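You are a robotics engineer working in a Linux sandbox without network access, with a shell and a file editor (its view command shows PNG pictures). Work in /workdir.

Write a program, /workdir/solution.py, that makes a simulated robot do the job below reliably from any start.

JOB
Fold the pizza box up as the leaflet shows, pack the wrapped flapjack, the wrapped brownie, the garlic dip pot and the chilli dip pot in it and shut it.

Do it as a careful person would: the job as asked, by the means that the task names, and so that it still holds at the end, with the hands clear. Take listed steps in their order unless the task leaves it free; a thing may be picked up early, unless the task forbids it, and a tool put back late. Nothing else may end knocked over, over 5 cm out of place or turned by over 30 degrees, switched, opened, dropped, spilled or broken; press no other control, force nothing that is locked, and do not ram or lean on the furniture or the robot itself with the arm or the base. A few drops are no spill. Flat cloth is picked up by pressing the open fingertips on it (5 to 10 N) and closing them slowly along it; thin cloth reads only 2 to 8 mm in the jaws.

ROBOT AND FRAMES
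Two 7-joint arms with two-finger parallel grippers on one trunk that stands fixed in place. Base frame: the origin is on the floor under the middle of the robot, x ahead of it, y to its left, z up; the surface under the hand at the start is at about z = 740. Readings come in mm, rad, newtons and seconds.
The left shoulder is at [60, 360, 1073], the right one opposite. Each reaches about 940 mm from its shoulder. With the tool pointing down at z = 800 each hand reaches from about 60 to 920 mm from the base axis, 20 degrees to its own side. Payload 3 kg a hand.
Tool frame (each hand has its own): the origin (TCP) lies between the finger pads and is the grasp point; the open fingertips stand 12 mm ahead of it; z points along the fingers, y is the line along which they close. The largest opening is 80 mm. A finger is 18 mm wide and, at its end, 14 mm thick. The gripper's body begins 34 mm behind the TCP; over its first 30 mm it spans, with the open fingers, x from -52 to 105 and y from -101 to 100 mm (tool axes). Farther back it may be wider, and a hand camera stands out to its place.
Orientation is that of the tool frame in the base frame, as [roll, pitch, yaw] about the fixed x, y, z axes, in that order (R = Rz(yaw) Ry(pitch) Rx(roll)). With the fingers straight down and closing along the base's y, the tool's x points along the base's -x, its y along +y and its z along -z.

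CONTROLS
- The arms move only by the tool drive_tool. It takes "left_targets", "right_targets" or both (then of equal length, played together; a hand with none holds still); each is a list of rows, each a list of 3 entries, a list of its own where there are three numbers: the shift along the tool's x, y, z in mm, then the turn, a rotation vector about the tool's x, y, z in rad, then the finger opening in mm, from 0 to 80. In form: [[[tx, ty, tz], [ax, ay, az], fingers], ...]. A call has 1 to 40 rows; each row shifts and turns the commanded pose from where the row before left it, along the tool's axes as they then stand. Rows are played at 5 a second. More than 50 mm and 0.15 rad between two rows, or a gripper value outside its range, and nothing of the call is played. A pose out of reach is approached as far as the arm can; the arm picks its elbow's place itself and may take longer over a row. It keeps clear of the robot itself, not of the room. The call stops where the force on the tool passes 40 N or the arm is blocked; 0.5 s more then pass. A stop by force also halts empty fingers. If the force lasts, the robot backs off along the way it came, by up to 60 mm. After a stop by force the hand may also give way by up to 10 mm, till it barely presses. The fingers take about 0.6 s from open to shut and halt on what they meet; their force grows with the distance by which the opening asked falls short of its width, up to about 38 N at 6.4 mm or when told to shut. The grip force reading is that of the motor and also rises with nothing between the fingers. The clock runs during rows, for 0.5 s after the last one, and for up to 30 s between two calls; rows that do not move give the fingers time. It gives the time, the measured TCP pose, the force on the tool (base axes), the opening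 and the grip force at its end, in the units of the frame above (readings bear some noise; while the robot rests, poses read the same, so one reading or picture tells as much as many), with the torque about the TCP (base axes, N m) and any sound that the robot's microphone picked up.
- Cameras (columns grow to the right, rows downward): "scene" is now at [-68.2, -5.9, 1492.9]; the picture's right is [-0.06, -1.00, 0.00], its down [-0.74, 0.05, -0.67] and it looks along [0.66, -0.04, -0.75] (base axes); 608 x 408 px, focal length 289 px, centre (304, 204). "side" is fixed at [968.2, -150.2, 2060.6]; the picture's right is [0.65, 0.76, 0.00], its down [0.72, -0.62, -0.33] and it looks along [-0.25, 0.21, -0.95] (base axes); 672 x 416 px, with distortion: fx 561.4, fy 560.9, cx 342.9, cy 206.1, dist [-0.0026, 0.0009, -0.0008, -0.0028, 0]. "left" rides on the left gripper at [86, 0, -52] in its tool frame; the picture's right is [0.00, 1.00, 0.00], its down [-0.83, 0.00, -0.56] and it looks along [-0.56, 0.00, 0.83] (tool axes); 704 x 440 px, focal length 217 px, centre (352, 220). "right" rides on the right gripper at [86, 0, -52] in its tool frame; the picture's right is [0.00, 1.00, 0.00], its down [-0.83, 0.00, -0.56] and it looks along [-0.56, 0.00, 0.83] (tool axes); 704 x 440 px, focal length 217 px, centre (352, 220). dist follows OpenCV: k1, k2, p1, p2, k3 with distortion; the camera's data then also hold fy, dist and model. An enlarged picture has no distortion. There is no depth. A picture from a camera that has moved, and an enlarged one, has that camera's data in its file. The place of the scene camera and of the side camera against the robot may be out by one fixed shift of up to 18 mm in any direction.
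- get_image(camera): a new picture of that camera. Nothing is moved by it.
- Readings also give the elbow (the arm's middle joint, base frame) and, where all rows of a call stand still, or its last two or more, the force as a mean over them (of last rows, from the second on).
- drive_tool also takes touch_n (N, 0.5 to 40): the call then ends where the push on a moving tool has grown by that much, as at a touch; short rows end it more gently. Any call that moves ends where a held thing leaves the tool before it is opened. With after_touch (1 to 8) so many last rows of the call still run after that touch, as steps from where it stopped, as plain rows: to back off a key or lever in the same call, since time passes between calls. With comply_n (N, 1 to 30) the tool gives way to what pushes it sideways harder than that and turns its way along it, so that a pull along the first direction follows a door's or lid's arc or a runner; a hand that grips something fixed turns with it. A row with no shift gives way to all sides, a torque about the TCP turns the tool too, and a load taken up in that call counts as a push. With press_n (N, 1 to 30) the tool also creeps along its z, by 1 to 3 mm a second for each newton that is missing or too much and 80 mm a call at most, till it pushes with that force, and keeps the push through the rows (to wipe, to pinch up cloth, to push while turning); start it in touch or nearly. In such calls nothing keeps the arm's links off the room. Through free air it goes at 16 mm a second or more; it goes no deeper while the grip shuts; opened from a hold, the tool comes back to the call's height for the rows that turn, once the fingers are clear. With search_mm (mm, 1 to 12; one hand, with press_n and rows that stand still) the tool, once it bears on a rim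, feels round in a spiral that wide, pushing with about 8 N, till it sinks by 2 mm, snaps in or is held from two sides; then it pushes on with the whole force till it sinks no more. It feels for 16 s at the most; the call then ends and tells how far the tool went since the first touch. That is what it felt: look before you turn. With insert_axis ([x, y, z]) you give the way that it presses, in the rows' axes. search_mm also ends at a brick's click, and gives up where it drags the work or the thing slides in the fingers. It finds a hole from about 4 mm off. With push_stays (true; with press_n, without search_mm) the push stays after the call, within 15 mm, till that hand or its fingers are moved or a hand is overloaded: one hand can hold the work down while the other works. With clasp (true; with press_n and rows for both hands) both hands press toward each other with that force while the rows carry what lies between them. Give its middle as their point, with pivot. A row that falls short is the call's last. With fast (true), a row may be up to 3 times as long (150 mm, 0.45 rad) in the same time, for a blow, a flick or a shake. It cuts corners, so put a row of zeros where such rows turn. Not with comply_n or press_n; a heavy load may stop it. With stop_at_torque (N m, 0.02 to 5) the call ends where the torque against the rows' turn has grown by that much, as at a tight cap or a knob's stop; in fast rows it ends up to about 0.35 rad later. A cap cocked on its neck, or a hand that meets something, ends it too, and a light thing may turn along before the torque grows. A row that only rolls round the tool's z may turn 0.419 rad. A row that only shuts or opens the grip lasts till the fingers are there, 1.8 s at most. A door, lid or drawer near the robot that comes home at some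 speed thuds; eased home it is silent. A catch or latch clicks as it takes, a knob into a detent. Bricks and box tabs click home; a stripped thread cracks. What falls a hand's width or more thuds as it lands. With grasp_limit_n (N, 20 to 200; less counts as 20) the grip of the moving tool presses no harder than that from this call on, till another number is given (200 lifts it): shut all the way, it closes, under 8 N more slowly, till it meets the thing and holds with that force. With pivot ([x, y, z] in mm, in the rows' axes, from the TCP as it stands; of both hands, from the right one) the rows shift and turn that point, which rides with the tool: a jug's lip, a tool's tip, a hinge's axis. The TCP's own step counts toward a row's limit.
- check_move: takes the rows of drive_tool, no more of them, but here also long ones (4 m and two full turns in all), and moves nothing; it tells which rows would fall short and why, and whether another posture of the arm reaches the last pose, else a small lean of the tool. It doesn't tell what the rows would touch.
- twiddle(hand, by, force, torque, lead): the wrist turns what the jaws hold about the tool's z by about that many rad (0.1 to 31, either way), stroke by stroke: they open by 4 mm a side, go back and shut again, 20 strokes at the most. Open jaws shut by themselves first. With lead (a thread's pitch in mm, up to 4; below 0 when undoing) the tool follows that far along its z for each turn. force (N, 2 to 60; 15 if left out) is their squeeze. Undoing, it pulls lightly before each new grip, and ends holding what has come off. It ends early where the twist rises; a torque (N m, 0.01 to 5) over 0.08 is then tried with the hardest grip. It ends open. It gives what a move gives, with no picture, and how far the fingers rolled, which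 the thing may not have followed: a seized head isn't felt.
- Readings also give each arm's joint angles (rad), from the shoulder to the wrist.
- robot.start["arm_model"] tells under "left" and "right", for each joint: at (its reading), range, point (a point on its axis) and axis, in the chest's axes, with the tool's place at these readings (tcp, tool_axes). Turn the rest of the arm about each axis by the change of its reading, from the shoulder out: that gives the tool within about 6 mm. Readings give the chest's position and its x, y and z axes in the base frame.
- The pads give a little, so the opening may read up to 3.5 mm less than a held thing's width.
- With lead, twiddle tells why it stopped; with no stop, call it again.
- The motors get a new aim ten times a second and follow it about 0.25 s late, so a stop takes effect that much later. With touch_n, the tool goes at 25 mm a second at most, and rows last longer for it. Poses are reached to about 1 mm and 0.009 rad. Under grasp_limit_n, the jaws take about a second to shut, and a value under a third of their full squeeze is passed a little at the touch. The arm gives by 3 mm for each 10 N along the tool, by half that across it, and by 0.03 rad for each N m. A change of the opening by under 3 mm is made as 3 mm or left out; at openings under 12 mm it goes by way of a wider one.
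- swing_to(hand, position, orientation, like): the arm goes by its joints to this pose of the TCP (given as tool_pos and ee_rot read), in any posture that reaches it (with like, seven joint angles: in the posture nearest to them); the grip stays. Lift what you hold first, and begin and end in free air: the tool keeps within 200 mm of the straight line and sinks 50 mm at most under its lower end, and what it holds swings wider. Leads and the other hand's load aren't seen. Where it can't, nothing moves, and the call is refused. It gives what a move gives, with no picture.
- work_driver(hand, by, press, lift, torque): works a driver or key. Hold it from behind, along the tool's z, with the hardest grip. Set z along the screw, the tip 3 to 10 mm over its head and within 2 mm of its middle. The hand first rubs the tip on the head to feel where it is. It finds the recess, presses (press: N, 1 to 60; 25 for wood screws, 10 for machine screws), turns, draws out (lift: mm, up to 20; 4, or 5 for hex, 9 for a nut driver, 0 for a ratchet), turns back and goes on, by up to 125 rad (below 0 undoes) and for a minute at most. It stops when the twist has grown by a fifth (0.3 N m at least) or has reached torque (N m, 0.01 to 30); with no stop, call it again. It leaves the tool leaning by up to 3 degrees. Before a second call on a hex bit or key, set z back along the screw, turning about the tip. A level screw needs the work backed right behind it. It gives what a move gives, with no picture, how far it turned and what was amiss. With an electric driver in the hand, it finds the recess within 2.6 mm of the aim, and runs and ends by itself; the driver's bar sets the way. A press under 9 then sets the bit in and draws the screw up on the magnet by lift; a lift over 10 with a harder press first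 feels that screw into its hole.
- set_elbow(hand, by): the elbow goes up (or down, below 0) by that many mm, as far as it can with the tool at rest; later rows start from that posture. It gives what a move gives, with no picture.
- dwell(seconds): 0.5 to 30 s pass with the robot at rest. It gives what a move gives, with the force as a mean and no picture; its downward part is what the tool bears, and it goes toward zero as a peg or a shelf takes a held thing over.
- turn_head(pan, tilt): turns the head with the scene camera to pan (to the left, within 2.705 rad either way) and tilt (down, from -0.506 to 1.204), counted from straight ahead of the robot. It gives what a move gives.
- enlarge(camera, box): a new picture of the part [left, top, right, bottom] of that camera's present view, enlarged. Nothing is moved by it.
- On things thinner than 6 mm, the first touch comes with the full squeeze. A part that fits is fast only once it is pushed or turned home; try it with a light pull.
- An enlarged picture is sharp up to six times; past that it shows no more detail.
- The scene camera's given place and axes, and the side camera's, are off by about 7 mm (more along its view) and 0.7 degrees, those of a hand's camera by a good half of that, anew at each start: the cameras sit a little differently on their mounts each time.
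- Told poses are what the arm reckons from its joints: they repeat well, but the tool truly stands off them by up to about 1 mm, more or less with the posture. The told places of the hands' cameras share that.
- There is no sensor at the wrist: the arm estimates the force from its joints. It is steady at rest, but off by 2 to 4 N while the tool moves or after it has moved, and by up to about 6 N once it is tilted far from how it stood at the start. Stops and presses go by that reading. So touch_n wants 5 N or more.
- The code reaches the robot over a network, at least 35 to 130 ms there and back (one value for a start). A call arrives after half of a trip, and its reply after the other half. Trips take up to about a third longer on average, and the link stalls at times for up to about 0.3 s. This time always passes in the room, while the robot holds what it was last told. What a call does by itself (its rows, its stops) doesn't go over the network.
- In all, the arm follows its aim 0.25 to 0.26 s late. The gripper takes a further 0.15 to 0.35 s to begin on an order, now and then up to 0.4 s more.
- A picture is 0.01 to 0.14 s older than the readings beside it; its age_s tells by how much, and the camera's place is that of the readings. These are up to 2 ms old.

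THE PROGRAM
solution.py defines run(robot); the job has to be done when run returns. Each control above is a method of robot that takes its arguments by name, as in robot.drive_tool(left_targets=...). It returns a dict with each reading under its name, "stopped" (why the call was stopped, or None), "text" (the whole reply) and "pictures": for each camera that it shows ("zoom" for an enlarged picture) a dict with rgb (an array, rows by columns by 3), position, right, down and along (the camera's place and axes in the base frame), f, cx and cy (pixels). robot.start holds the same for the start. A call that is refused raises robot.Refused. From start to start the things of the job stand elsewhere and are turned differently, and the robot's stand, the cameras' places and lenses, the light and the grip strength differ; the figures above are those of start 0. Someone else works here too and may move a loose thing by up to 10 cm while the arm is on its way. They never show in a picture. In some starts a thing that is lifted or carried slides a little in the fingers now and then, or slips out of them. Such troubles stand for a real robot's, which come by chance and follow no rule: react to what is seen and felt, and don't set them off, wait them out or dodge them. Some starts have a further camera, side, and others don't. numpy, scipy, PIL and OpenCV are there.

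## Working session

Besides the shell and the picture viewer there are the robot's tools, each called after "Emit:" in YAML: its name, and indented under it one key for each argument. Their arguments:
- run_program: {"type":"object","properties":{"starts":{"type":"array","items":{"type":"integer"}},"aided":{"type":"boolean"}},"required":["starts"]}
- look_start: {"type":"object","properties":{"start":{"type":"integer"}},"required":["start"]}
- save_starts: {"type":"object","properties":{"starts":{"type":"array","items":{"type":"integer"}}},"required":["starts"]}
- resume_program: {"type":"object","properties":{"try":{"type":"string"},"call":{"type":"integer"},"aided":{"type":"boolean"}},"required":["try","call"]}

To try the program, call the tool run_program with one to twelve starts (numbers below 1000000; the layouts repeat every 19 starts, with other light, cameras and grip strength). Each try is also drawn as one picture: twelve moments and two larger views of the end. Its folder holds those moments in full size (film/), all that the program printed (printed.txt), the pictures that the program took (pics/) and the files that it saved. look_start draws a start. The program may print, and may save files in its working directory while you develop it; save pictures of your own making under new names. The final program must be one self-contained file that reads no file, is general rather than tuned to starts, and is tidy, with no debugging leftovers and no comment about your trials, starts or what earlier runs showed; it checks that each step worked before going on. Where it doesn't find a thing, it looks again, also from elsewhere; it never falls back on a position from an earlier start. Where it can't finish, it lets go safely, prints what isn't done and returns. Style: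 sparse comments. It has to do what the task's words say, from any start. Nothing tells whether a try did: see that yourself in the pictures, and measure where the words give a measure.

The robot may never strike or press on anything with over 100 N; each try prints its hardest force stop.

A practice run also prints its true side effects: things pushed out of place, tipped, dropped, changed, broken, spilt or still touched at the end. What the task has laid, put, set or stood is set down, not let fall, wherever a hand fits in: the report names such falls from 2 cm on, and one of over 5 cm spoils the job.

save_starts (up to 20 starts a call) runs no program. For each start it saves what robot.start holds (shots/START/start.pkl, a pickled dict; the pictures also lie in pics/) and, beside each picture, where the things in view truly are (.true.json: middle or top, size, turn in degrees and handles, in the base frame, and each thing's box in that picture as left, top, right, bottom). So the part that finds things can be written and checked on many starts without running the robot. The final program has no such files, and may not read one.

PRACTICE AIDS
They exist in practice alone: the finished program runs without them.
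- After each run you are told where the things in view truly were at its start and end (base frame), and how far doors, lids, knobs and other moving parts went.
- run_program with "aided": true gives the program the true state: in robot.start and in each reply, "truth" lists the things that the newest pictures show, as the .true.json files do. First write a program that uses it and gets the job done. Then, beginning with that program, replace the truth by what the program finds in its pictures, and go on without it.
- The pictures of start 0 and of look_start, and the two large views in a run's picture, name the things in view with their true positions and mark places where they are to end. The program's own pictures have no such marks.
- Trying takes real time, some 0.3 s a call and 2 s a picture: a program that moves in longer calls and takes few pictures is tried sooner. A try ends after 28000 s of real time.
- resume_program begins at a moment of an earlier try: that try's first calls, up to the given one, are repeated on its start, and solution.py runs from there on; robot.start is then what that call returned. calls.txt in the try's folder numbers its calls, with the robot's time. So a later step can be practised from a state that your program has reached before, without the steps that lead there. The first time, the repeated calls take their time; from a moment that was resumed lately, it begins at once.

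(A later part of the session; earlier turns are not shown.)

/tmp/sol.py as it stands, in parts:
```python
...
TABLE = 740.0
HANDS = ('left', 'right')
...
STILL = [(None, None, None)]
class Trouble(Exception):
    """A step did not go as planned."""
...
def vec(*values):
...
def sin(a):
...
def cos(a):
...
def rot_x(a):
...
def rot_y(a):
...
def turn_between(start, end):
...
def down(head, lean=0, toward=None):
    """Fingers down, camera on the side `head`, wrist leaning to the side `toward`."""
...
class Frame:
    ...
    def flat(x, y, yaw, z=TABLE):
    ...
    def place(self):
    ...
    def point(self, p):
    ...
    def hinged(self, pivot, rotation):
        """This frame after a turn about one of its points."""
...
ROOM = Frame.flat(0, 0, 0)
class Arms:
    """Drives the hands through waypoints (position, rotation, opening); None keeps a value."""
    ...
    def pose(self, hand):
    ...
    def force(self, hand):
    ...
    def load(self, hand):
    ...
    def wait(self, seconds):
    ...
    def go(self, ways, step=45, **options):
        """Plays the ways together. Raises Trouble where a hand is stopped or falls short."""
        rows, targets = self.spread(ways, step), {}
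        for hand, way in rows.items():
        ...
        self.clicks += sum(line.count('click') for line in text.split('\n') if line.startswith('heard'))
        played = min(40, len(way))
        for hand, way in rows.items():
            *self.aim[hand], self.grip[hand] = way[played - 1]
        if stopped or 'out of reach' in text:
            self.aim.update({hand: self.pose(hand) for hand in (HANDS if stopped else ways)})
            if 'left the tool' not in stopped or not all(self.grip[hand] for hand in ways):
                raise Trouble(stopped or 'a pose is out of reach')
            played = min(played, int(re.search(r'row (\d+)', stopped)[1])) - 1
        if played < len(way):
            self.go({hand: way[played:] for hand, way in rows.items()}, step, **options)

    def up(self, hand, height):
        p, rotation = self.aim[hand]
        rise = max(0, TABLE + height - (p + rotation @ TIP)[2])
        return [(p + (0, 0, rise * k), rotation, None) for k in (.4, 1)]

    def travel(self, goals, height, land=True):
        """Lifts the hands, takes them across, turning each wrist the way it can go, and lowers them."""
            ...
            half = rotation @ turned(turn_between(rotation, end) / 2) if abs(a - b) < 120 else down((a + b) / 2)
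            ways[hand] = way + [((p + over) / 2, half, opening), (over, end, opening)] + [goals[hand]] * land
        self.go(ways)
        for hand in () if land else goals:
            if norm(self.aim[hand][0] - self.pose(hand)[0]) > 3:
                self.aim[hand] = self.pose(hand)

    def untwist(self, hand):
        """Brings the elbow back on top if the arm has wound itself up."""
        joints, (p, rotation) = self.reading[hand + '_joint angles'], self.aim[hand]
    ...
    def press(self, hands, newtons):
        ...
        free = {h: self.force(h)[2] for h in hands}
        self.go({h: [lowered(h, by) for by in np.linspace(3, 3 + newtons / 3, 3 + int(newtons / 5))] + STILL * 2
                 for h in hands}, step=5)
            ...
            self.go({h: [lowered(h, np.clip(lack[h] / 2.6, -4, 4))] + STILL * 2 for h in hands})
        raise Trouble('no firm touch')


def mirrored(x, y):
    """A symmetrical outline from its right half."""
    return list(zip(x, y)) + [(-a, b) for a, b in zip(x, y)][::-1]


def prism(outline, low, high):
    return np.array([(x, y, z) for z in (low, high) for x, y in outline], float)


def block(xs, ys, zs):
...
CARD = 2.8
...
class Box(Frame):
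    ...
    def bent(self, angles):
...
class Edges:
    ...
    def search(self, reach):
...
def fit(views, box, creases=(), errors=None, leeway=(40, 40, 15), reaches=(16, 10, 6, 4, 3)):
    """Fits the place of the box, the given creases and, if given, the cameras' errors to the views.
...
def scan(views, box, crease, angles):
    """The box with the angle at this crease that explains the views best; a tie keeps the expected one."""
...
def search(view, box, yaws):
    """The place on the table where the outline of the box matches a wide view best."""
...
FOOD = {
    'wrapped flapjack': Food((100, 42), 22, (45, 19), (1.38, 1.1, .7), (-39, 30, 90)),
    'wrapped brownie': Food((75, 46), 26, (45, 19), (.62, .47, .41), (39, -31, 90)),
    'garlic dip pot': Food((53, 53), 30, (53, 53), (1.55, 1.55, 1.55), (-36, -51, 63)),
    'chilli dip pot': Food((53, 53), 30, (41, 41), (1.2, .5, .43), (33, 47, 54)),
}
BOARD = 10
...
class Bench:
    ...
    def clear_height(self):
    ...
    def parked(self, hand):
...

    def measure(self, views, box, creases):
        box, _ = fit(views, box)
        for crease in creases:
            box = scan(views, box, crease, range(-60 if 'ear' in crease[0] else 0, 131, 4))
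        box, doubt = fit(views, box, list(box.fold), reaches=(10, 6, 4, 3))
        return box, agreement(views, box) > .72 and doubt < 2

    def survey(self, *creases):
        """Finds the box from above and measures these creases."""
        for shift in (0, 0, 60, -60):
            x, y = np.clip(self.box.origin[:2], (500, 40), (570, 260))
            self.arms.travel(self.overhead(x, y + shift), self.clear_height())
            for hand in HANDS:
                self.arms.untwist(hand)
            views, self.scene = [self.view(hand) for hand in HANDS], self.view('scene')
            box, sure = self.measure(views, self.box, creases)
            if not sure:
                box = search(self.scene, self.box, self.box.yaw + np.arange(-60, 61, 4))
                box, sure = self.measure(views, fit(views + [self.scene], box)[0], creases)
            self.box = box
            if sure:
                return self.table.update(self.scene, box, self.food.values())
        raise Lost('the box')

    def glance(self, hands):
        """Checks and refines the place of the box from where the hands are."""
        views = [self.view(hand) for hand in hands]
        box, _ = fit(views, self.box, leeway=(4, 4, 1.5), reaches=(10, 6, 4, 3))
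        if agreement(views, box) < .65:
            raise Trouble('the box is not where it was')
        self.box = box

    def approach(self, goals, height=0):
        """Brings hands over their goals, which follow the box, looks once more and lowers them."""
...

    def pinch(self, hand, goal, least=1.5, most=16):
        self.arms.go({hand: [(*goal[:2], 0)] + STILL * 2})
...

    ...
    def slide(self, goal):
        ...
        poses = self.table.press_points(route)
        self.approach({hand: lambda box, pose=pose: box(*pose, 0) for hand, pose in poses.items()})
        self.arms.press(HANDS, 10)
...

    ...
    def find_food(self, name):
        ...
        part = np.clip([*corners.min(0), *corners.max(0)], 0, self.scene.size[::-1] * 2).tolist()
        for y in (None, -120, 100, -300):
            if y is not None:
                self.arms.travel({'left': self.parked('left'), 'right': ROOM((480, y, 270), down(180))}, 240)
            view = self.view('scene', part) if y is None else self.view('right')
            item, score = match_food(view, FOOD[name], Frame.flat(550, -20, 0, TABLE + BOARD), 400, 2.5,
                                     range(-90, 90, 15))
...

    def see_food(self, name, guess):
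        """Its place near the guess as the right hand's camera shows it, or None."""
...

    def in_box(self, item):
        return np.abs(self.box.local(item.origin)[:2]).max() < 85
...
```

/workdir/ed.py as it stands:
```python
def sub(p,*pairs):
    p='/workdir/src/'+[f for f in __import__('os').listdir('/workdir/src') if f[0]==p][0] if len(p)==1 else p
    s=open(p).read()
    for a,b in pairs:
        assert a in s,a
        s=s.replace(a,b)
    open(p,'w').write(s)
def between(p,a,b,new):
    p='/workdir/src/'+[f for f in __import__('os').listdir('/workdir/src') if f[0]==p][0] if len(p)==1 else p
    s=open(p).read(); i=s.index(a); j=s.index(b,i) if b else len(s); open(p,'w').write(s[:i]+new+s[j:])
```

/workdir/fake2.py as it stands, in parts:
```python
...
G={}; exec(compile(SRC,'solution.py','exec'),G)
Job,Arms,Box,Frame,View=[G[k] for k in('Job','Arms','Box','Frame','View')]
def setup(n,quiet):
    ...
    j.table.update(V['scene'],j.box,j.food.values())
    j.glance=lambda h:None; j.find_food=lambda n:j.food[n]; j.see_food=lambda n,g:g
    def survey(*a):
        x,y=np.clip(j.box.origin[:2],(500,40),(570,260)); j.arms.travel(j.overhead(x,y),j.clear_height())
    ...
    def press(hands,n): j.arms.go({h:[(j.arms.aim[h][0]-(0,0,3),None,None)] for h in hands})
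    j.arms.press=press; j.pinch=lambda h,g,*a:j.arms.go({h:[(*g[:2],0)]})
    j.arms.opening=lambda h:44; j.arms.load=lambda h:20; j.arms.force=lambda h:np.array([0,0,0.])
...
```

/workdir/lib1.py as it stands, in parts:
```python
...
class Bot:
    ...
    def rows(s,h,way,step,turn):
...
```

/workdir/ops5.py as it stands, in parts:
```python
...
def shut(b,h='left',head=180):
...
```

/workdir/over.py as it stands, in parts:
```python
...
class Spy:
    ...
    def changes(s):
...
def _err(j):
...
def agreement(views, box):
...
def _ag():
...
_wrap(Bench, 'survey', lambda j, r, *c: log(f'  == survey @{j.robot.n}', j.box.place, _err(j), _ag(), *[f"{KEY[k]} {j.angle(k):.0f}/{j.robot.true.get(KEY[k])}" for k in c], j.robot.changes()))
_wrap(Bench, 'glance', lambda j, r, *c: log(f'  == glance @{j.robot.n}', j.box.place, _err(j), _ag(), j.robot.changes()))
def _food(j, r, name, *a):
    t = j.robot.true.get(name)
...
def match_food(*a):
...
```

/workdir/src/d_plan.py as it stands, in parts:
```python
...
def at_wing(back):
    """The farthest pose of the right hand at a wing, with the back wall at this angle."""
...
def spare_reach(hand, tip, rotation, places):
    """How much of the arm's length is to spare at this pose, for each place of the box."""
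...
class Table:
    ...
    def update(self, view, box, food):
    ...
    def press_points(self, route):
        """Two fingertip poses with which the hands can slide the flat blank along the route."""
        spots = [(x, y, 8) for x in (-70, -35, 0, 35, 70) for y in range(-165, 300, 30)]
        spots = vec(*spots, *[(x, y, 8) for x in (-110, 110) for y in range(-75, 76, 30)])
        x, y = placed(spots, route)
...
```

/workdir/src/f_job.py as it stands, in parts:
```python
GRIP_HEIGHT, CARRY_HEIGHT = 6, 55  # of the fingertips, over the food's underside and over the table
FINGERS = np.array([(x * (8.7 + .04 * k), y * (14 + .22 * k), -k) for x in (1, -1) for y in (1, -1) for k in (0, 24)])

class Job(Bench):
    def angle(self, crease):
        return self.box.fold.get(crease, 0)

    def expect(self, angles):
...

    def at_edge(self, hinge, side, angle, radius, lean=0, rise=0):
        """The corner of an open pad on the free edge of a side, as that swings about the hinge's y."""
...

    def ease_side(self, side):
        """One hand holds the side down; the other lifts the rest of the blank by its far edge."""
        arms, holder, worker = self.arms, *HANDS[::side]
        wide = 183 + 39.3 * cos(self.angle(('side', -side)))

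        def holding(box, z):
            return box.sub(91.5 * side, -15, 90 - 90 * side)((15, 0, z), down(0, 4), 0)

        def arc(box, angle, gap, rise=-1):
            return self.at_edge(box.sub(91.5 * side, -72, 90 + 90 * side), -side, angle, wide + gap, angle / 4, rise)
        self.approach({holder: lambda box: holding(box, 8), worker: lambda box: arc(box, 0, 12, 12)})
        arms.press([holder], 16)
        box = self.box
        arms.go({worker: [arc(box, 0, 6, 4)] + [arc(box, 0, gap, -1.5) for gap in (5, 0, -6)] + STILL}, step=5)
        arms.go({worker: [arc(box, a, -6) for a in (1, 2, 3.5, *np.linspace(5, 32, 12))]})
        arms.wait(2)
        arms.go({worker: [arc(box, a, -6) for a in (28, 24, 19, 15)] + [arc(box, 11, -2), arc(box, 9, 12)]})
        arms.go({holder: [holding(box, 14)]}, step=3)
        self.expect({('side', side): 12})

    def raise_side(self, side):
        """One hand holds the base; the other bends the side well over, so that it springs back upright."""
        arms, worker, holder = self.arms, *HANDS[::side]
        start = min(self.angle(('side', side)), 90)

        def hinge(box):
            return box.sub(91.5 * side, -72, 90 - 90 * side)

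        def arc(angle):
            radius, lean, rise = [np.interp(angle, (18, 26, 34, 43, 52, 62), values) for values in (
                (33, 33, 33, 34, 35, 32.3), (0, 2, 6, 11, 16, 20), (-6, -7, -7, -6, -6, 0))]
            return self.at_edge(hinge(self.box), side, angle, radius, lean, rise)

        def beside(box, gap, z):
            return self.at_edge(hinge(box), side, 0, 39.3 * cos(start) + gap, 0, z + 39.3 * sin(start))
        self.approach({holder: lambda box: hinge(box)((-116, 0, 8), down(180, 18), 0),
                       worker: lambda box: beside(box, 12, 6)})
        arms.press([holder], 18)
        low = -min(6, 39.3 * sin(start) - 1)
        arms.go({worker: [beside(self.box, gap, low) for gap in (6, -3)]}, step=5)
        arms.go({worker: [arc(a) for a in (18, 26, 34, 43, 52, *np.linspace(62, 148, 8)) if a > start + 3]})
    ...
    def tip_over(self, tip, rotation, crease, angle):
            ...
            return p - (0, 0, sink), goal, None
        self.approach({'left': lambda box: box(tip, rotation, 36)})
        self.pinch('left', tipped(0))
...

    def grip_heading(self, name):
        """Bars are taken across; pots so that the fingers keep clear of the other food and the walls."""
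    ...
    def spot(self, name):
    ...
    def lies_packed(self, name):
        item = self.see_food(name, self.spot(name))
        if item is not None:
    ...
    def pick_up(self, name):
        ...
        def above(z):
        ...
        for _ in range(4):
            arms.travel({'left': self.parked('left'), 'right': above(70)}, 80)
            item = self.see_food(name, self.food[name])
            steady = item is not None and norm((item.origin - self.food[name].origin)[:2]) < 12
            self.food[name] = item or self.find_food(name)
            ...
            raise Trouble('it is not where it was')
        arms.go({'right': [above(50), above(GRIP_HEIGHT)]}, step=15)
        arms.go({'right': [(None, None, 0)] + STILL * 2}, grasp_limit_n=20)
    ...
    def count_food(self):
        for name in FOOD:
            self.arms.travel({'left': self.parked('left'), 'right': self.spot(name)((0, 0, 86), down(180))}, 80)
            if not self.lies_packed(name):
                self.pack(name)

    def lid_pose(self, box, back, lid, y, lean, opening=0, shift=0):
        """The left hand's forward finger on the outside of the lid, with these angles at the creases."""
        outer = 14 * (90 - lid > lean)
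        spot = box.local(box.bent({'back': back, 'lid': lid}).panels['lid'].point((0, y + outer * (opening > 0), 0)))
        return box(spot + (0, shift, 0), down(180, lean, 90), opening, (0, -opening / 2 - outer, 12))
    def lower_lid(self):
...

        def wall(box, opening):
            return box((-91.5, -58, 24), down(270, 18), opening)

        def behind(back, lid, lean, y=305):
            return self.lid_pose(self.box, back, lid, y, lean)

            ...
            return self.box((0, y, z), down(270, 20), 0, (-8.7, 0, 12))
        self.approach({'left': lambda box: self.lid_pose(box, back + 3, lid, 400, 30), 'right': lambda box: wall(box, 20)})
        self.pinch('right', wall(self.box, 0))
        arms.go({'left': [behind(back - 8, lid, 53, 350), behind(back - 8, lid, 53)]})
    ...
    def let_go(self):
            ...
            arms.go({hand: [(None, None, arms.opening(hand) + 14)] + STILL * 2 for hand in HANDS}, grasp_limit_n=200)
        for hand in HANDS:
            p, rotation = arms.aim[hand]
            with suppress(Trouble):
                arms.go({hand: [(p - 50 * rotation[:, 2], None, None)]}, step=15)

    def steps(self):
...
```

```bash
cd /workdir && python3 - <<'EOF'
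from ed import *
between('a',"        played = min(40, len(way))","    def up(",'''        played = min(40, len(way))
        for hand, way in rows.items():
            *self.aim[hand], self.grip[hand] = way[played - 1]
        short = re.search(r'out of reach.*?row (\\d+).*short by ([\\d.]+) mm and ([\\d.]+) rad', text)
        if stopped or short:
            self.aim.update({hand: self.pose(hand) for hand in (HANDS if stopped else ways)})
            if 'left the tool' in stopped and all(self.grip[hand] for hand in ways):
                played = min(played, int(re.search(r'row (\\d+)', stopped)[1])) - 1
            elif not stopped and float(short[2]) < 3 and float(short[3]) < .1:
                played = int(short[1])
            else:
                raise Trouble(stopped or 'a pose is out of reach')
        if played < len(way):
            self.go({hand: way[played:] for hand, way in rows.items()}, step, **options)

''')
sub('a',("""            ways[hand] = way + [((p + over) / 2, half, opening), (over, end, opening)] + [goals[hand]] * land
        self.go(ways)
        for hand in () if land else goals:
            if norm(self.aim[hand][0] - self.pose(hand)[0]) > 3:
                self.aim[hand] = self.pose(hand)
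""","""            ways[hand] = way + [((p + over) / 2, half, opening), (over, end, opening)]
            ways[hand] += [(goal + (over - goal) * k, end, opening) for k in (.2, .06, 0)] * land
        self.go(ways)
        for hand in () if land else goals:
            (p, rotation), (q, end) = self.aim[hand], self.pose(hand)
            if norm(p - q) > 3 or norm(turn_between(rotation, end)) > .03:
                self.aim[hand] = q, end
"""),
("np.linspace(3, 3 + newtons / 3, 3 + int(newtons / 5))","np.linspace(3, 5 + newtons / 3, 3 + int(newtons / 5))"),
("""        raise Trouble('no firm touch')
""","""        raise Trouble('no firm touch')

    def bear(self, hand, pose, depth, newtons):
        \"\"\"Goes to pose(depth), and deeper, until the hand pushes sideways with that force; returns the depth.\"\"\"
        for _ in range(4):
            self.go({hand: [pose(depth)] + STILL * 2}, step=5)
            lack = newtons - norm(self.force(hand)[:2])
            if lack < 2:
                return depth
            depth += min(3.5, lack / 1.2)
        raise Trouble('no hold on the edge')
"""))
between('e',"    def measure(","    def survey(",'''    def measure(self, views, box, creases):
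        """Fits the box to the views; if that is poor, starts again from other angles at the creases."""
        best = box, 0
        for guess in [box] + [box.bent({crease: angle}) for crease in creases for angle in (90, 0, 45)]:
            guess, _ = fit(views, guess)
            for crease in creases:
                guess = scan(views, guess, crease, range(-60 if 'ear' in crease[0] else 0, 131, 4))
            guess, doubt = fit(views, guess, list(guess.fold), reaches=(10, 6, 4, 3))
            best = max(best, (guess, agreement(views, guess) * (doubt < 2)), key=lambda found: found[1])
            if best[1] > .9:
                break
        return best

''')
sub('e',("""            box, sure = self.measure(views, self.box, creases)
            if not sure:
                box = search(self.scene, self.box, self.box.yaw + np.arange(-60, 61, 4))
                box, sure = self.measure(views, fit(views + [self.scene], box)[0], creases)
            self.box = box
            if sure:
                return self.table.update(self.scene, box, self.food.values())
""","""            found = self.measure(views, self.box, creases)
            if found[1] < .9:
                box = search(self.scene, self.box, self.box.yaw + np.arange(-60, 61, 4))
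                found = max(self.measure(views, fit(views + [self.scene], box)[0], creases), found, key=lambda f: f[1])
            self.box = found[0]
            if found[1] > least:
                return self.table.update(self.scene, self.box, self.food.values())
"""),("        for shift in (0, 0, 60, -60):\n            x, y = np.clip","        for shift, least in ((0, .85), (0, .85), (60, .78), (-60, .7)):\n            x, y = np.clip"))
between('e',"    def glance(","    def approach(",'''    def glance(self, hands):
        """Checks, from where the hands are, that the box has not been moved."""
        views = [self.view(hand) for hand in hands]
        box, _ = fit(views, self.box, list(self.box.fold), leeway=(4, 4, 1.5), reaches=(10, 6, 4, 3))
        if agreement(views, box) < .65 or norm((box.place - self.box.place) * (1, 1, 2)) > 8:
            raise Trouble('the box is not where it was')

''')
between('e',"    def approach(","    def pinch(",'''    def approach(self, goals):
        """Brings hands over their goals, looks once more and lowers them. An idle hand is parked."""
        idle = {hand: self.parked(hand) for hand in HANDS if hand not in goals}
        self.arms.travel({**idle, **goals}, self.clear_height(), land=False)
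        self.glance(goals)
        self.arms.travel(goals, self.clear_height())

''')
sub('e',("self.approach({hand: lambda box, pose=pose: box(*pose, 0) for hand, pose in poses.items()})","self.approach({hand: self.box(*pose, 0) for hand, pose in poses.items()})"),
("self.approach({'left': lambda box: box(tip, rotation, 36)})","self.approach({'left': self.box(tip, rotation, 36)})"),
("""        for y in (None, -120, 100, -300):
            if y is not None:
                self.arms.travel({'left': self.parked('left'), 'right': ROOM((480, y, 270), down(180))}, 240)
            view = self.view('scene', part) if y is None else self.view('right')
""","""        for post in (None, (480, -120), (600, -220), (480, -300), (400, -20), (520, 100)):
            if post:
                self.arms.travel({'left': self.parked('left'), 'right': ROOM((*post, 270), down(180))}, 240)
            view = self.view('right') if post else self.view('scene', part)
"""))
between('e',"    def see_food(","    def in_box(",'''    def see_food(self, name, guess, heading):
        """Its place near the guess as the right hand sees it, or None. Glare may hide it from one side."""
        food = FOOD[name]
        for aside in (0, 60, -60):
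            post = Frame.flat(*guess.origin[:2], heading)((0, aside, 85), down(0), food.size[1] + 14)
            self.arms.travel({'left': self.parked('left'), 'right': post}, 85, land=False)
            view, found = self.view('right'), []
            item, _ = match_food(view, food, guess, 30, 1.5, range(-30, 31, 5))
            sight = item.point((0, 0, food.height)) - view.eye.origin
            for floor in (CARD,) if self.in_box(item) else (BOARD, 0):
                under = item.origin + sight * (TABLE + floor - item.origin[2]) / sight[2]
                found.append(match_food(view, food, Frame(under, item.axes), 3, .5, range(-4, 5)))
            item, score = max(found, key=lambda match: match[1])
            if score > .78:
                return item

''')
sub('d',("spots = [(x, y, 8) for x","spots = [(x, y, 10) for x"),("*[(x, y, 8) for x in (-110, 110)","*[(x, y, 10) for x in (-110, 110)"))
EOF
sed -n 1,110p src/f_job.py > /dev/null; python3 - <<'EOF'
import sys; sys.path.insert(0,'/workdir')
from ed import *
between('f',"    def at_edge(","    def grip_heading(",'''    def ease_side(self, side):
        """One hand holds the side down; the other lifts the rest of the blank by its far edge."""
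        arms, holder, worker = self.arms, *HANDS[::side]
        far = self.angle(('side', -side))
        outward, inward = [self.box.sub(91.5 * side, -72, 90 + turn * side) for turn in (-90, 90)]

        def holding(z):
            return outward((17, 5 * side, z), down(0, 12, 90 * side), 0)

        def arc(angle, depth, rise=0):
            return at_edge(inward, -side, angle, 183 + 39.3 * cos(far) - depth, angle / 4, rise)
        self.approach({holder: holding(11), worker: arc(0, -12, 12)})
        arms.press([holder], 18)
        depth = 6 if far > 5 else 10
        arms.go({worker: [arc(0, -6, 4), arc(0, -5, -1), arc(0, depth, -1)]}, step=5)
        if far <= 5:
            depth = arms.bear(worker, partial(arc, 1), depth, 15)
        top = 35 if far > 5 else 33
        arms.go({worker: [arc(a, depth) for a in (2, 3.5, *np.linspace(5, top, 12))]})
        arms.wait(3)
        arms.go({worker: [arc(a, depth) for a in (29, 24, 19, 15, 11, 8)] + [arc(7, 0), arc(7, -12)]}, step=15)
        arms.go({holder: [holding(16)]}, step=3)
        self.expect({('side', side): 10})

    def raise_side(self, side):
        """One hand holds the base; the other bends the side well over, so that it springs back upright."""
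        arms, worker, holder = self.arms, *HANDS[::side]
        start, hinge = min(self.angle(('side', side)), 90), self.box.sub(91.5 * side, -72, 90 - 90 * side)

        def beside(depth, above=0):
            return at_edge(hinge, side, 0, 39.3 * cos(start) - depth, 0, max(1.5, 39.3 * sin(start) - 6) + above)

        def arc(angle, depth=0):
            radius, lean, rise = [np.interp(angle, (18, 26, 34, 43, 52, 62), values) for values in (
                (39 - depth, 39 - depth, 39 - depth, 37 - depth / 2, 35, 32.3),
                (0, 2, 6, 11, 16, 20), (-5, -6, -6, -6, -6, 0))]
            return at_edge(hinge, side, angle, radius, lean, rise)
        self.approach({holder: hinge((-116, 0, 11), down(180, 18), 0), worker: beside(-12, 10)})
        arms.press([holder], 18)
        arms.go({worker: [beside(-6)]}, step=5)
        depth = arms.bear(worker, beside, 6, 12) if start < 20 else 4
        arms.go({worker: [arc(a, depth) for a in (18, 26, 34, 43, 52, *np.linspace(62, 148, 8)) if a > start + 3]})
        for top in range(152, 173, 4):
            arms.go({worker: [arc(top)] + STILL * 2})
            if arms.load(worker) > 19:
                break
        arms.wait(4)
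        arms.go({worker: [arc(a) for a in np.linspace(top - 15, 65, 4)] + [at_edge(hinge, side, 46, 54, 20)]})
        self.expect({('side', side): 90, ('front ear', side): -28, ('back ear', side): -28})

    def fold_ears(self, ear):
        arms, end = self.arms, 1 if ear == 'back ear' else -1
        worker, holder = HANDS[::end]
        starts = {side: min(-25, self.angle((ear, side))) for side in (1, -1) if self.angle((ear, side)) < 65}
        first = max(starts)

        def pushing(side, angle, gap=0):
            turn = end * side
            rotation = down(90 * turn, 10)
            along, out = vec(-sin(angle), turn * cos(angle), 0), vec(cos(angle), turn * sin(angle), 0)
            tip = (6, 0, 16) + 33 * along + (1.4 + gap - (FINGERS @ rotation.T @ out).min()) * out
            return self.box.sub(91.5 * side, 93.3 * end, 90 - 90 * side)(tip, rotation, 0)
        self.approach({holder: self.box((0, -55 * end, 10), down(-90 * end, 12), 0),
                       worker: pushing(first, starts[first], 8)})
        arms.press([holder], 12)
        for side, start in starts.items():
            if side != first:
                arms.travel({worker: pushing(side, start, 8)}, 65)
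            arms.go({worker: [pushing(side, a) for a in np.linspace(start + 10, 154, 10)]})
            arms.wait(4)
            arms.go({worker: [pushing(side, a, gap) for a, gap in ((135, 0), (110, 0), (85, 3))]})
            self.expect({(ear, side): 90})

    def tip_over(self, tip, rotation, crease, angle):
        """Pinches a wall and tips the box over a crease of its base, which bends that crease against the table."""
        def tipped(a, sink=0):
            frame = self.box.hinged(vec(0, crease, CARD / 2), rot_x(-np.sign(crease) * a))
            p, goal, _ = frame(tip, rotation)
            return p - (0, 0, sink), goal, None
        self.approach({'left': self.box(tip, rotation, 36)})
        self.pinch('left', tipped(0))
        angles = np.linspace(0, angle, int(angle / 7) + 2)
        self.arms.go({'left': [tipped(a, 1) for a in angles[1:]]})
        self.arms.wait(3)
        self.arms.go({'left': [tipped(a) for a in angles[-2::-1]] + [(None, None, 36)] + STILL})

    def ease_front(self):
        self.tip_over((92, -30, 14), down(90), -96.5, 32)
        self.expect({'front': 12})

    def hold_base(self, goal):
        self.approach({'left': self.box((30, 62, 11), down(90, 18), 0), 'right': goal})
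        self.arms.press(['left'], 18)

    def raise_front(self):
        wide, start = 83.5, self.angle('front')

        def pushing(x, z):
            return self.box.sub(-20, -96.5, -90)((x, 0, z), down(0, 7), 0, (-8.7, 0, 12))

        def arc(angle, gap=-4):
            return pushing(wide * cos(angle) + gap, max(6, wide * sin(angle) - 16))
        self.hold_base(pushing(wide * cos(start) + 12, 14 + wide * sin(start) / 2))
        self.arms.go({'right': [arc(start, 8), *map(arc, np.linspace(start, 75, 9)), pushing(0, 68)]}, step=8)
        self.arms.wait(2)
        self.arms.go({'right': [pushing(38, 65), pushing(68, 65), pushing(74, 100)]}, step=15)
        self.expect({'front': 46})

    def roll_front(self):
        """The back of one finger stands the wall up and tips it over; the jaws then close on it."""
        arms, start, curled = self.arms, self.angle('front'), self.angle('inner') > 30

        def pad(out, z, opening=50, lean=0):
            return self.box.sub(-49, -96.5, -90)((out, 0, z), down(-90, lean, 0), opening, (0, opening / 2, 12))

        def edge(angle, gap=0):
            return pad(83.5 * cos(angle) + 14 + gap, 83.5 * sin(angle) - 11)
        self.hold_base(pad(-44, 22, 80) if curled else edge(start, 12))
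        if curled:
            arms.go({'right': [pad(-77, 22, 80), pad(-45, 22, 48)]}, step=7)
        else:
            arms.go({'right': [*map(edge, np.linspace(start, 68, 3)), pad(30, 77), pad(15, 81)]}, step=10)
            way = [pad(14 - 41 * sin(a) + 1.4 * cos(a), 40.5 + 41 * cos(a) + 1.4 * sin(a), 50, a / 6)
                   for a in (10, 20, 30, 40, 48, 55)]
            arms.go({'right': way + [pad(-31, 55, 50, 12), pad(-39.5, 40, 50, 12)]}, step=7)
        self.expect({'front': 52, 'top': 55, 'inner': 62})
        for a in (15, 30, 45, 55, 65, 75, 85)[int(curled):]:
            out, lean = -6.8 - 32.5 * cos(a) - 1.4 * sin(a), 12 * max(0, 1 - a / 65)
            z = 40.5 - 32.5 * sin(a) + 1.4 * cos(a) - np.interp(a, (55, 75), (4, 0))
            arms.go({'right': [pad(out, z, (2.5 - out + 3 * (a < 20)) / cos(lean), lean)]}, step=6)
            if arms.load('right') > 28:
                raise Trouble('the wall jams')
        self.latch_tabs()

    def latch_tabs(self):
        """Pinches the double wall and rocks it inward until its tabs click into their slots."""
        arms = self.arms

        def astride(lean, opening, z=21.5):
            return self.box.sub(-49, -96.5, -90)((-3.4, 0, z - lean * .08), down(-90, -lean, 0), opening, (0, 0, 4))
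        arms.clicks = 0
        self.pinch('right', astride(0, 0, 17))
        arms.go({'left': arms.up('left', 60) + [self.box((30, 220, 100), down(90, 18))]})
        for lean in (4, 8, 12, 16, 20):
            arms.go({'right': [astride(lean, 0)] + STILL * 2})
            if arms.clicks > 1:
                self.expect({'front': 89.5, 'top': 80, 'inner': 99})
                break
        arms.go({'right': [astride(lean, 30)] + STILL + [astride(0, 30, 60)]})

    def raise_back(self):
        self.tip_over((0, -93.1, 16), down(180), 96.5, 90)
        self.expect({'back': 32})

    def on_lid(self, x, y, opening, **angles):
        """The left hand in line with the lid's flap, with these angles at the creases."""
        return self.box.bent(angles).panels['flap']((x, y, CARD / 2), rot_x(-90) @ down(180), opening)

    def fold_wing(self, side):
        """The left hand holds the lid up; a finger of the right one pushes the wing over and flat."""
        arms, rest = self.arms, self.angle('back')
        held = next((a for a in (36, 40, 44) if spare_reach(*at_wing(a), self.box.place[None]) > 20), 48)

        def holding(y, opening, back=rest):
            return self.on_lid(50 * side, y, opening, back=back, flap=0)

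        def pad(x, z):
            lid = self.box.bent({'back': held}).panels['lid']
            return lid((side * (86.5 + x), 270, CARD / 2 + z), down(-90, 15, 90 - 90 * side), 80, (0, -40 * side, 12))

        def edge(a, push):
            return pad(31.5 * cos(a) - 2.1 - push * cos(15), 31.5 * sin(a) - 7.7 + push * sin(15))

        def face(a, radius=25):
            return pad(radius * cos(a) + 1.4 * sin(a), radius * sin(a) - 1.4 * cos(a))
        self.approach({'left': holding(385, 50), 'right': pad(50, 70)})
        arms.go({'left': [holding(305, 50)]})
        self.pinch('left', holding(305, 0))
        arms.go({'left': [holding(305, 0, a) for a in np.linspace(rest, held, 5)[1:]]})
        arms.go({'right': [edge(0, -8)]})
        arms.go({'right': [edge(0, 0), edge(0, 3)] + STILL}, step=4)
        arms.go({'right': [edge(a, 3) for a in (4, 8, 16, 24, 24, 34, 46, 58, 70, 70)]
                 + [face(a) for a in (90, 105, 120, 135, 150, 160)]})
        for z in (4, -1, -4, -7, -10):
            arms.go({'right': [pad(-24, z)] + STILL})
            if arms.load('right') > 14:
                break
        arms.wait(1)
        arms.go({'right': [face(160), face(135), face(110), face(85, 27), pad(15, 45), pad(15, 80)]})
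        arms.go({'left': [holding(305, 0, a) for a in np.linspace(held, rest, 5)[1:]]
                 + [(None, None, 50)] + STILL + [holding(385, 50)]})
        self.expect({('wing', side): 98})

    def fold_flap(self):
        """Bends it part of the way only: it has to spring against the front wall to keep the lid shut."""
        arms, start = self.arms, self.angle('flap')
        self.approach({'left': self.on_lid(0, 385, 40)})
        arms.go({'left': [self.on_lid(0, 330.3, 40)]})
        self.pinch('left', self.on_lid(0, 330.3, 0))
        arms.go({'left': [self.on_lid(0, 330.3, 0, flap=a) for a in np.linspace(start, 112, 15)[1:]]})
        arms.wait(4)
        arms.go({'left': [self.on_lid(0, 330.3, 0, flap=a) for a in np.linspace(112, 66, 7)[1:]]
                 + [(None, None, 24)] + STILL + [self.on_lid(0, 380, 24, flap=66)]})
        self.expect({'flap': 64})

''')
sub('f',("\n\nclass Job(Bench):",'''

def at_edge(hinge, side, angle, radius, lean=0, rise=0):
    """The corner of an open pad on the free edge of a side, as that swings about the hinge's y."""
    tip = radius * cos(angle), 0, radius * sin(angle) + rise
    return hinge(tip, rot_y(lean) @ down(-10 * side), 80, (-8.5, -40 * side, 12))


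class Job(Bench):'''),
("item = self.see_food(name, self.spot(name))","item = self.see_food(name, self.spot(name), self.spot(name).yaw + 180)"),
("""            arms.travel({'left': self.parked('left'), 'right': above(70)}, 80)
            item = self.see_food(name, self.food[name])
""","""            item = self.see_food(name, self.food[name], self.grip_heading(name))
"""),
("arms.go({'right': [above(50), above(GRIP_HEIGHT)]}, step=15)","arms.go({'right': [above(70), above(50), above(GRIP_HEIGHT + 5), above(GRIP_HEIGHT)]}, step=15)"),
("""            self.arms.travel({'left': self.parked('left'), 'right': self.spot(name)((0, 0, 86), down(180))}, 80)
""",""),
("""    def lid_pose(self, box, back, lid, y, lean, opening=0, shift=0):
        \"\"\"The left hand's forward finger on the outside of the lid, with these angles at the creases.\"\"\"
        outer = 14 * (90 - lid > lean)
""","""    def lid_pose(self, back, lid, y, lean, opening=0, shift=0):
        \"\"\"The left hand's forward finger on the outside of the lid, with these angles at the creases.\"\"\"
        box, outer = self.box, 14 * (90 - lid > lean)
"""),
("self.lid_pose(self.box, ","self.lid_pose("),
("def wall(box, opening):\n            return box(","def wall(opening):\n            return self.box("),
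("wall(self.box, ","wall("),
("self.approach({'left': lambda box: self.lid_pose(box, back + 3, lid, 400, 30), 'right': lambda box: wall(box, 20)})","self.approach({'left': self.lid_pose(back + 3, lid, 400, 30), 'right': wall(20)})"),
("""        for hand in HANDS:
            p, rotation = arms.aim[hand]
            with suppress(Trouble):
                arms.go({hand: [(p - 50 * rotation[:, 2], None, None)]}, step=15)
""","""        back = {hand: [(p - 50 * rotation[:, 2], None, None)] for hand, (p, rotation) in arms.aim.items()}
        try:
            arms.go(back, step=15)
        except Trouble:
            for hand in HANDS:
                with suppress(Trouble):
                    arms.go({hand: back[hand]}, step=15)
"""))
sub('/workdir/fake2.py',("j.see_food=lambda n,g:g","j.see_food=lambda n,g,h:([j.arms.travel({'left':j.parked('left'),'right':Frame.flat(*g.origin[:2],h)((0,a,85),G['down'](0),60)},85,land=False) for a in (0,60,-60)],g)[1]"),
("j.arms.press=press;","j.arms.press=press; j.arms.bear=lambda h,p,d,n:(j.arms.go({h:[p(d)]}),d)[1];"))
sub('/workdir/over.py',("j.box.place, _err(j), _ag(), j.robot.changes()))\ndef _food","_err(j), _ag(), j.robot.changes()))\ndef _food"))
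EOF
grep -n "lambda box" src/*.py; ./F2 3 | cut -c1-190
```

```text
0: [676 190 -6] first side eased [597 190 77] m21 [560 190 -5] m34 [470 90 0] m26 | time 522 calls 241 low [26 22 19 22] issues 0 j6 0.09@57 -0.32@124 swings 4 j5 1.5@234 0.7@172
!! call 31 l: err 0 j2 0.97 [67 14 9 30]
1: [602 187 29] first side eased [550 250 90] m20 [540 230 -5] m19 [440 110 5] m36 | time 521 calls 240 low [26 14 9 22] issues 1 j6 0.1@10 -0.33@123 swings 3 j5 1.6@109 0.6@230
2: [675 82 3] first side eased [630 80 85] m36 [640 120 -5] m34 [510 40 5] m36 | time 524 calls 241 low [26 28 28 22] issues 0 j6 0.06@109 -0.38@129 swings 4 j5 1.5@234 0.8@230
3: [633 116 46] first side eased [570 140 90] m37 [550 120 -10] m36 [490 60 5] m37 | time 521 calls 239 low [26 24 10 22] issues 0 j6 0.16@10 -0.26@127 swings 2 j5 1.7@108 0.6@67
4: [596 150 -9] first side eased [560 250 85] m22 [570 210 0] m32 [440 110 5] m36 | time 539 calls 247 low [26 22 19 22] issues 0 j6 -0.01@115 -0.33@130 swings 5 j5 1.6@240 0.8@204
5: [626 213 34] first side eased [570 220 85] m32 [530 230 -10] m25 [420 150 0] m21 | time 528 calls 242 low [26 24 8 22] issues 0 j6 0.11@7 -0.38@124 swings 5 j5 1.4@236 0.6@24
6: [646 158 83] first side eased [590 190 85] m37 [540 190 -10] m22 [430 120 0] m37 | time 517 calls 238 low [27 29 29 22] issues 0 j6 0.06@108 -0.31@122 swings 1 j5 1.4@232 0.6@171
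7: [605 203 90] first side eased [560 210 90] m31 [530 180 -10] m22 [440 110 5] m36 | time 518 calls 238 low [27 23 20 22] issues 0 j6 -0.03@107 -0.33@122 swings 1 j5 1.5@232 0.7@163
!! call 30 l: err 0 j2 0.92 [67 14 9 31]
8: [590 200 71] first side eased [570 240 75] m24 [540 220 -10] m31 [440 110 5] m36 | time 516 calls 239 low [27 14 9 22] issues 1 j6 0.04@107 -0.33@122 swings 2 j5 1.6@232 0.7@170
9: [658 279 1] first side eased [560 280 80] m11 [520 320 -10] m30 [400 190 5] m-2 | time 526 calls 243 low [26 26 12 22] issues 0 j6 0.09@7 -0.34@126 swings 6 j5 1.5@236 0.6@216
10: [668 189 -5] first side eased [587 184 78] m42 [590 170 0] m36 [480 70 5] m37 | time 520 calls 240 low [26 25 23 22] issues 0 j6 0.01@109 -0.26@129 swings 3 j5 1.5@234 0.7@230
11: [623 152 -11] first side eased [560 160 90] m31 [530 130 -10] m24 [470 80 5] m37 | time 537 calls 245 low [26 22 19 22] issues 0 j6 0.01@114 -0.25@134 swings 3 j5 1.5@239 0.7@30
12: [573 243 15] first side eased [560 250 85] m20 [570 220 0] m28 [440 110 5] m36 | time 525 calls 242 low [26 22 15 22] issues 0 j6 0.01@110 -0.33@125 swings 5 j5 1.6@235 0.8@231
13: [570 191 60] first side eased [550 250 90] m20 [540 220 -10] m28 [400 140 0] m40 | time 519 calls 239 low [26 15 8 22] issues 0 j6 0.1@10 -0.17@122 swings 2 j5 1.6@232 0.8@196
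!! call 107 tip_over:949<raise_back:1018 l: err 0 j2 0.02 [150 242 242 72]
14: [621 213 128] first side eased [580 200 85] m39 [580 170 -5] m35 [480 70 5] m37 | time 518 calls 238 low [27 41 33 22] issues 1 j6 0.0@108 -0.26@127 swings 1 j5 1.4@232 0.6@222
15: [622 104 6] first side eased [580 150 95] m36 [580 110 10] m31 [510 40 5] m36 | time 534 calls 245 low [26 33 28 22] issues 0 j6 -0.01@62 -0.36@134 swings 3 j5 1.4@239 0.8@235
16: [574 161 8] first side eased [560 210 90] m31 [550 180 -5] m24 [460 90 5] m37 | time 532 calls 242 low [26 22 15 22] issues 0 j6 0.01@110 -0.35@130 swings 5 j5 1.6@235 0.6@190
17: [631 217 125] first side eased [590 200 80] m41 [570 210 -5] m42 [450 100 5] m37 | time 514 calls 238 low [27 33 33 22] issues 0 j6 -0.01@107 -0.34@127 swings 1 j5 1.5@232 0.5@228
18: [593 166 28] first side eased [570 170 100] m21 [540 150 -10] m26 [470 80 5] m37 | time 525 calls 240 low [26 22 16 22] issues 0 j6 0.01@109 -0.25@129 swings 3 j5 1.6@234 0.6@230
```

```bash
cd /workdir
./build dev
```

```text
(no output)
```

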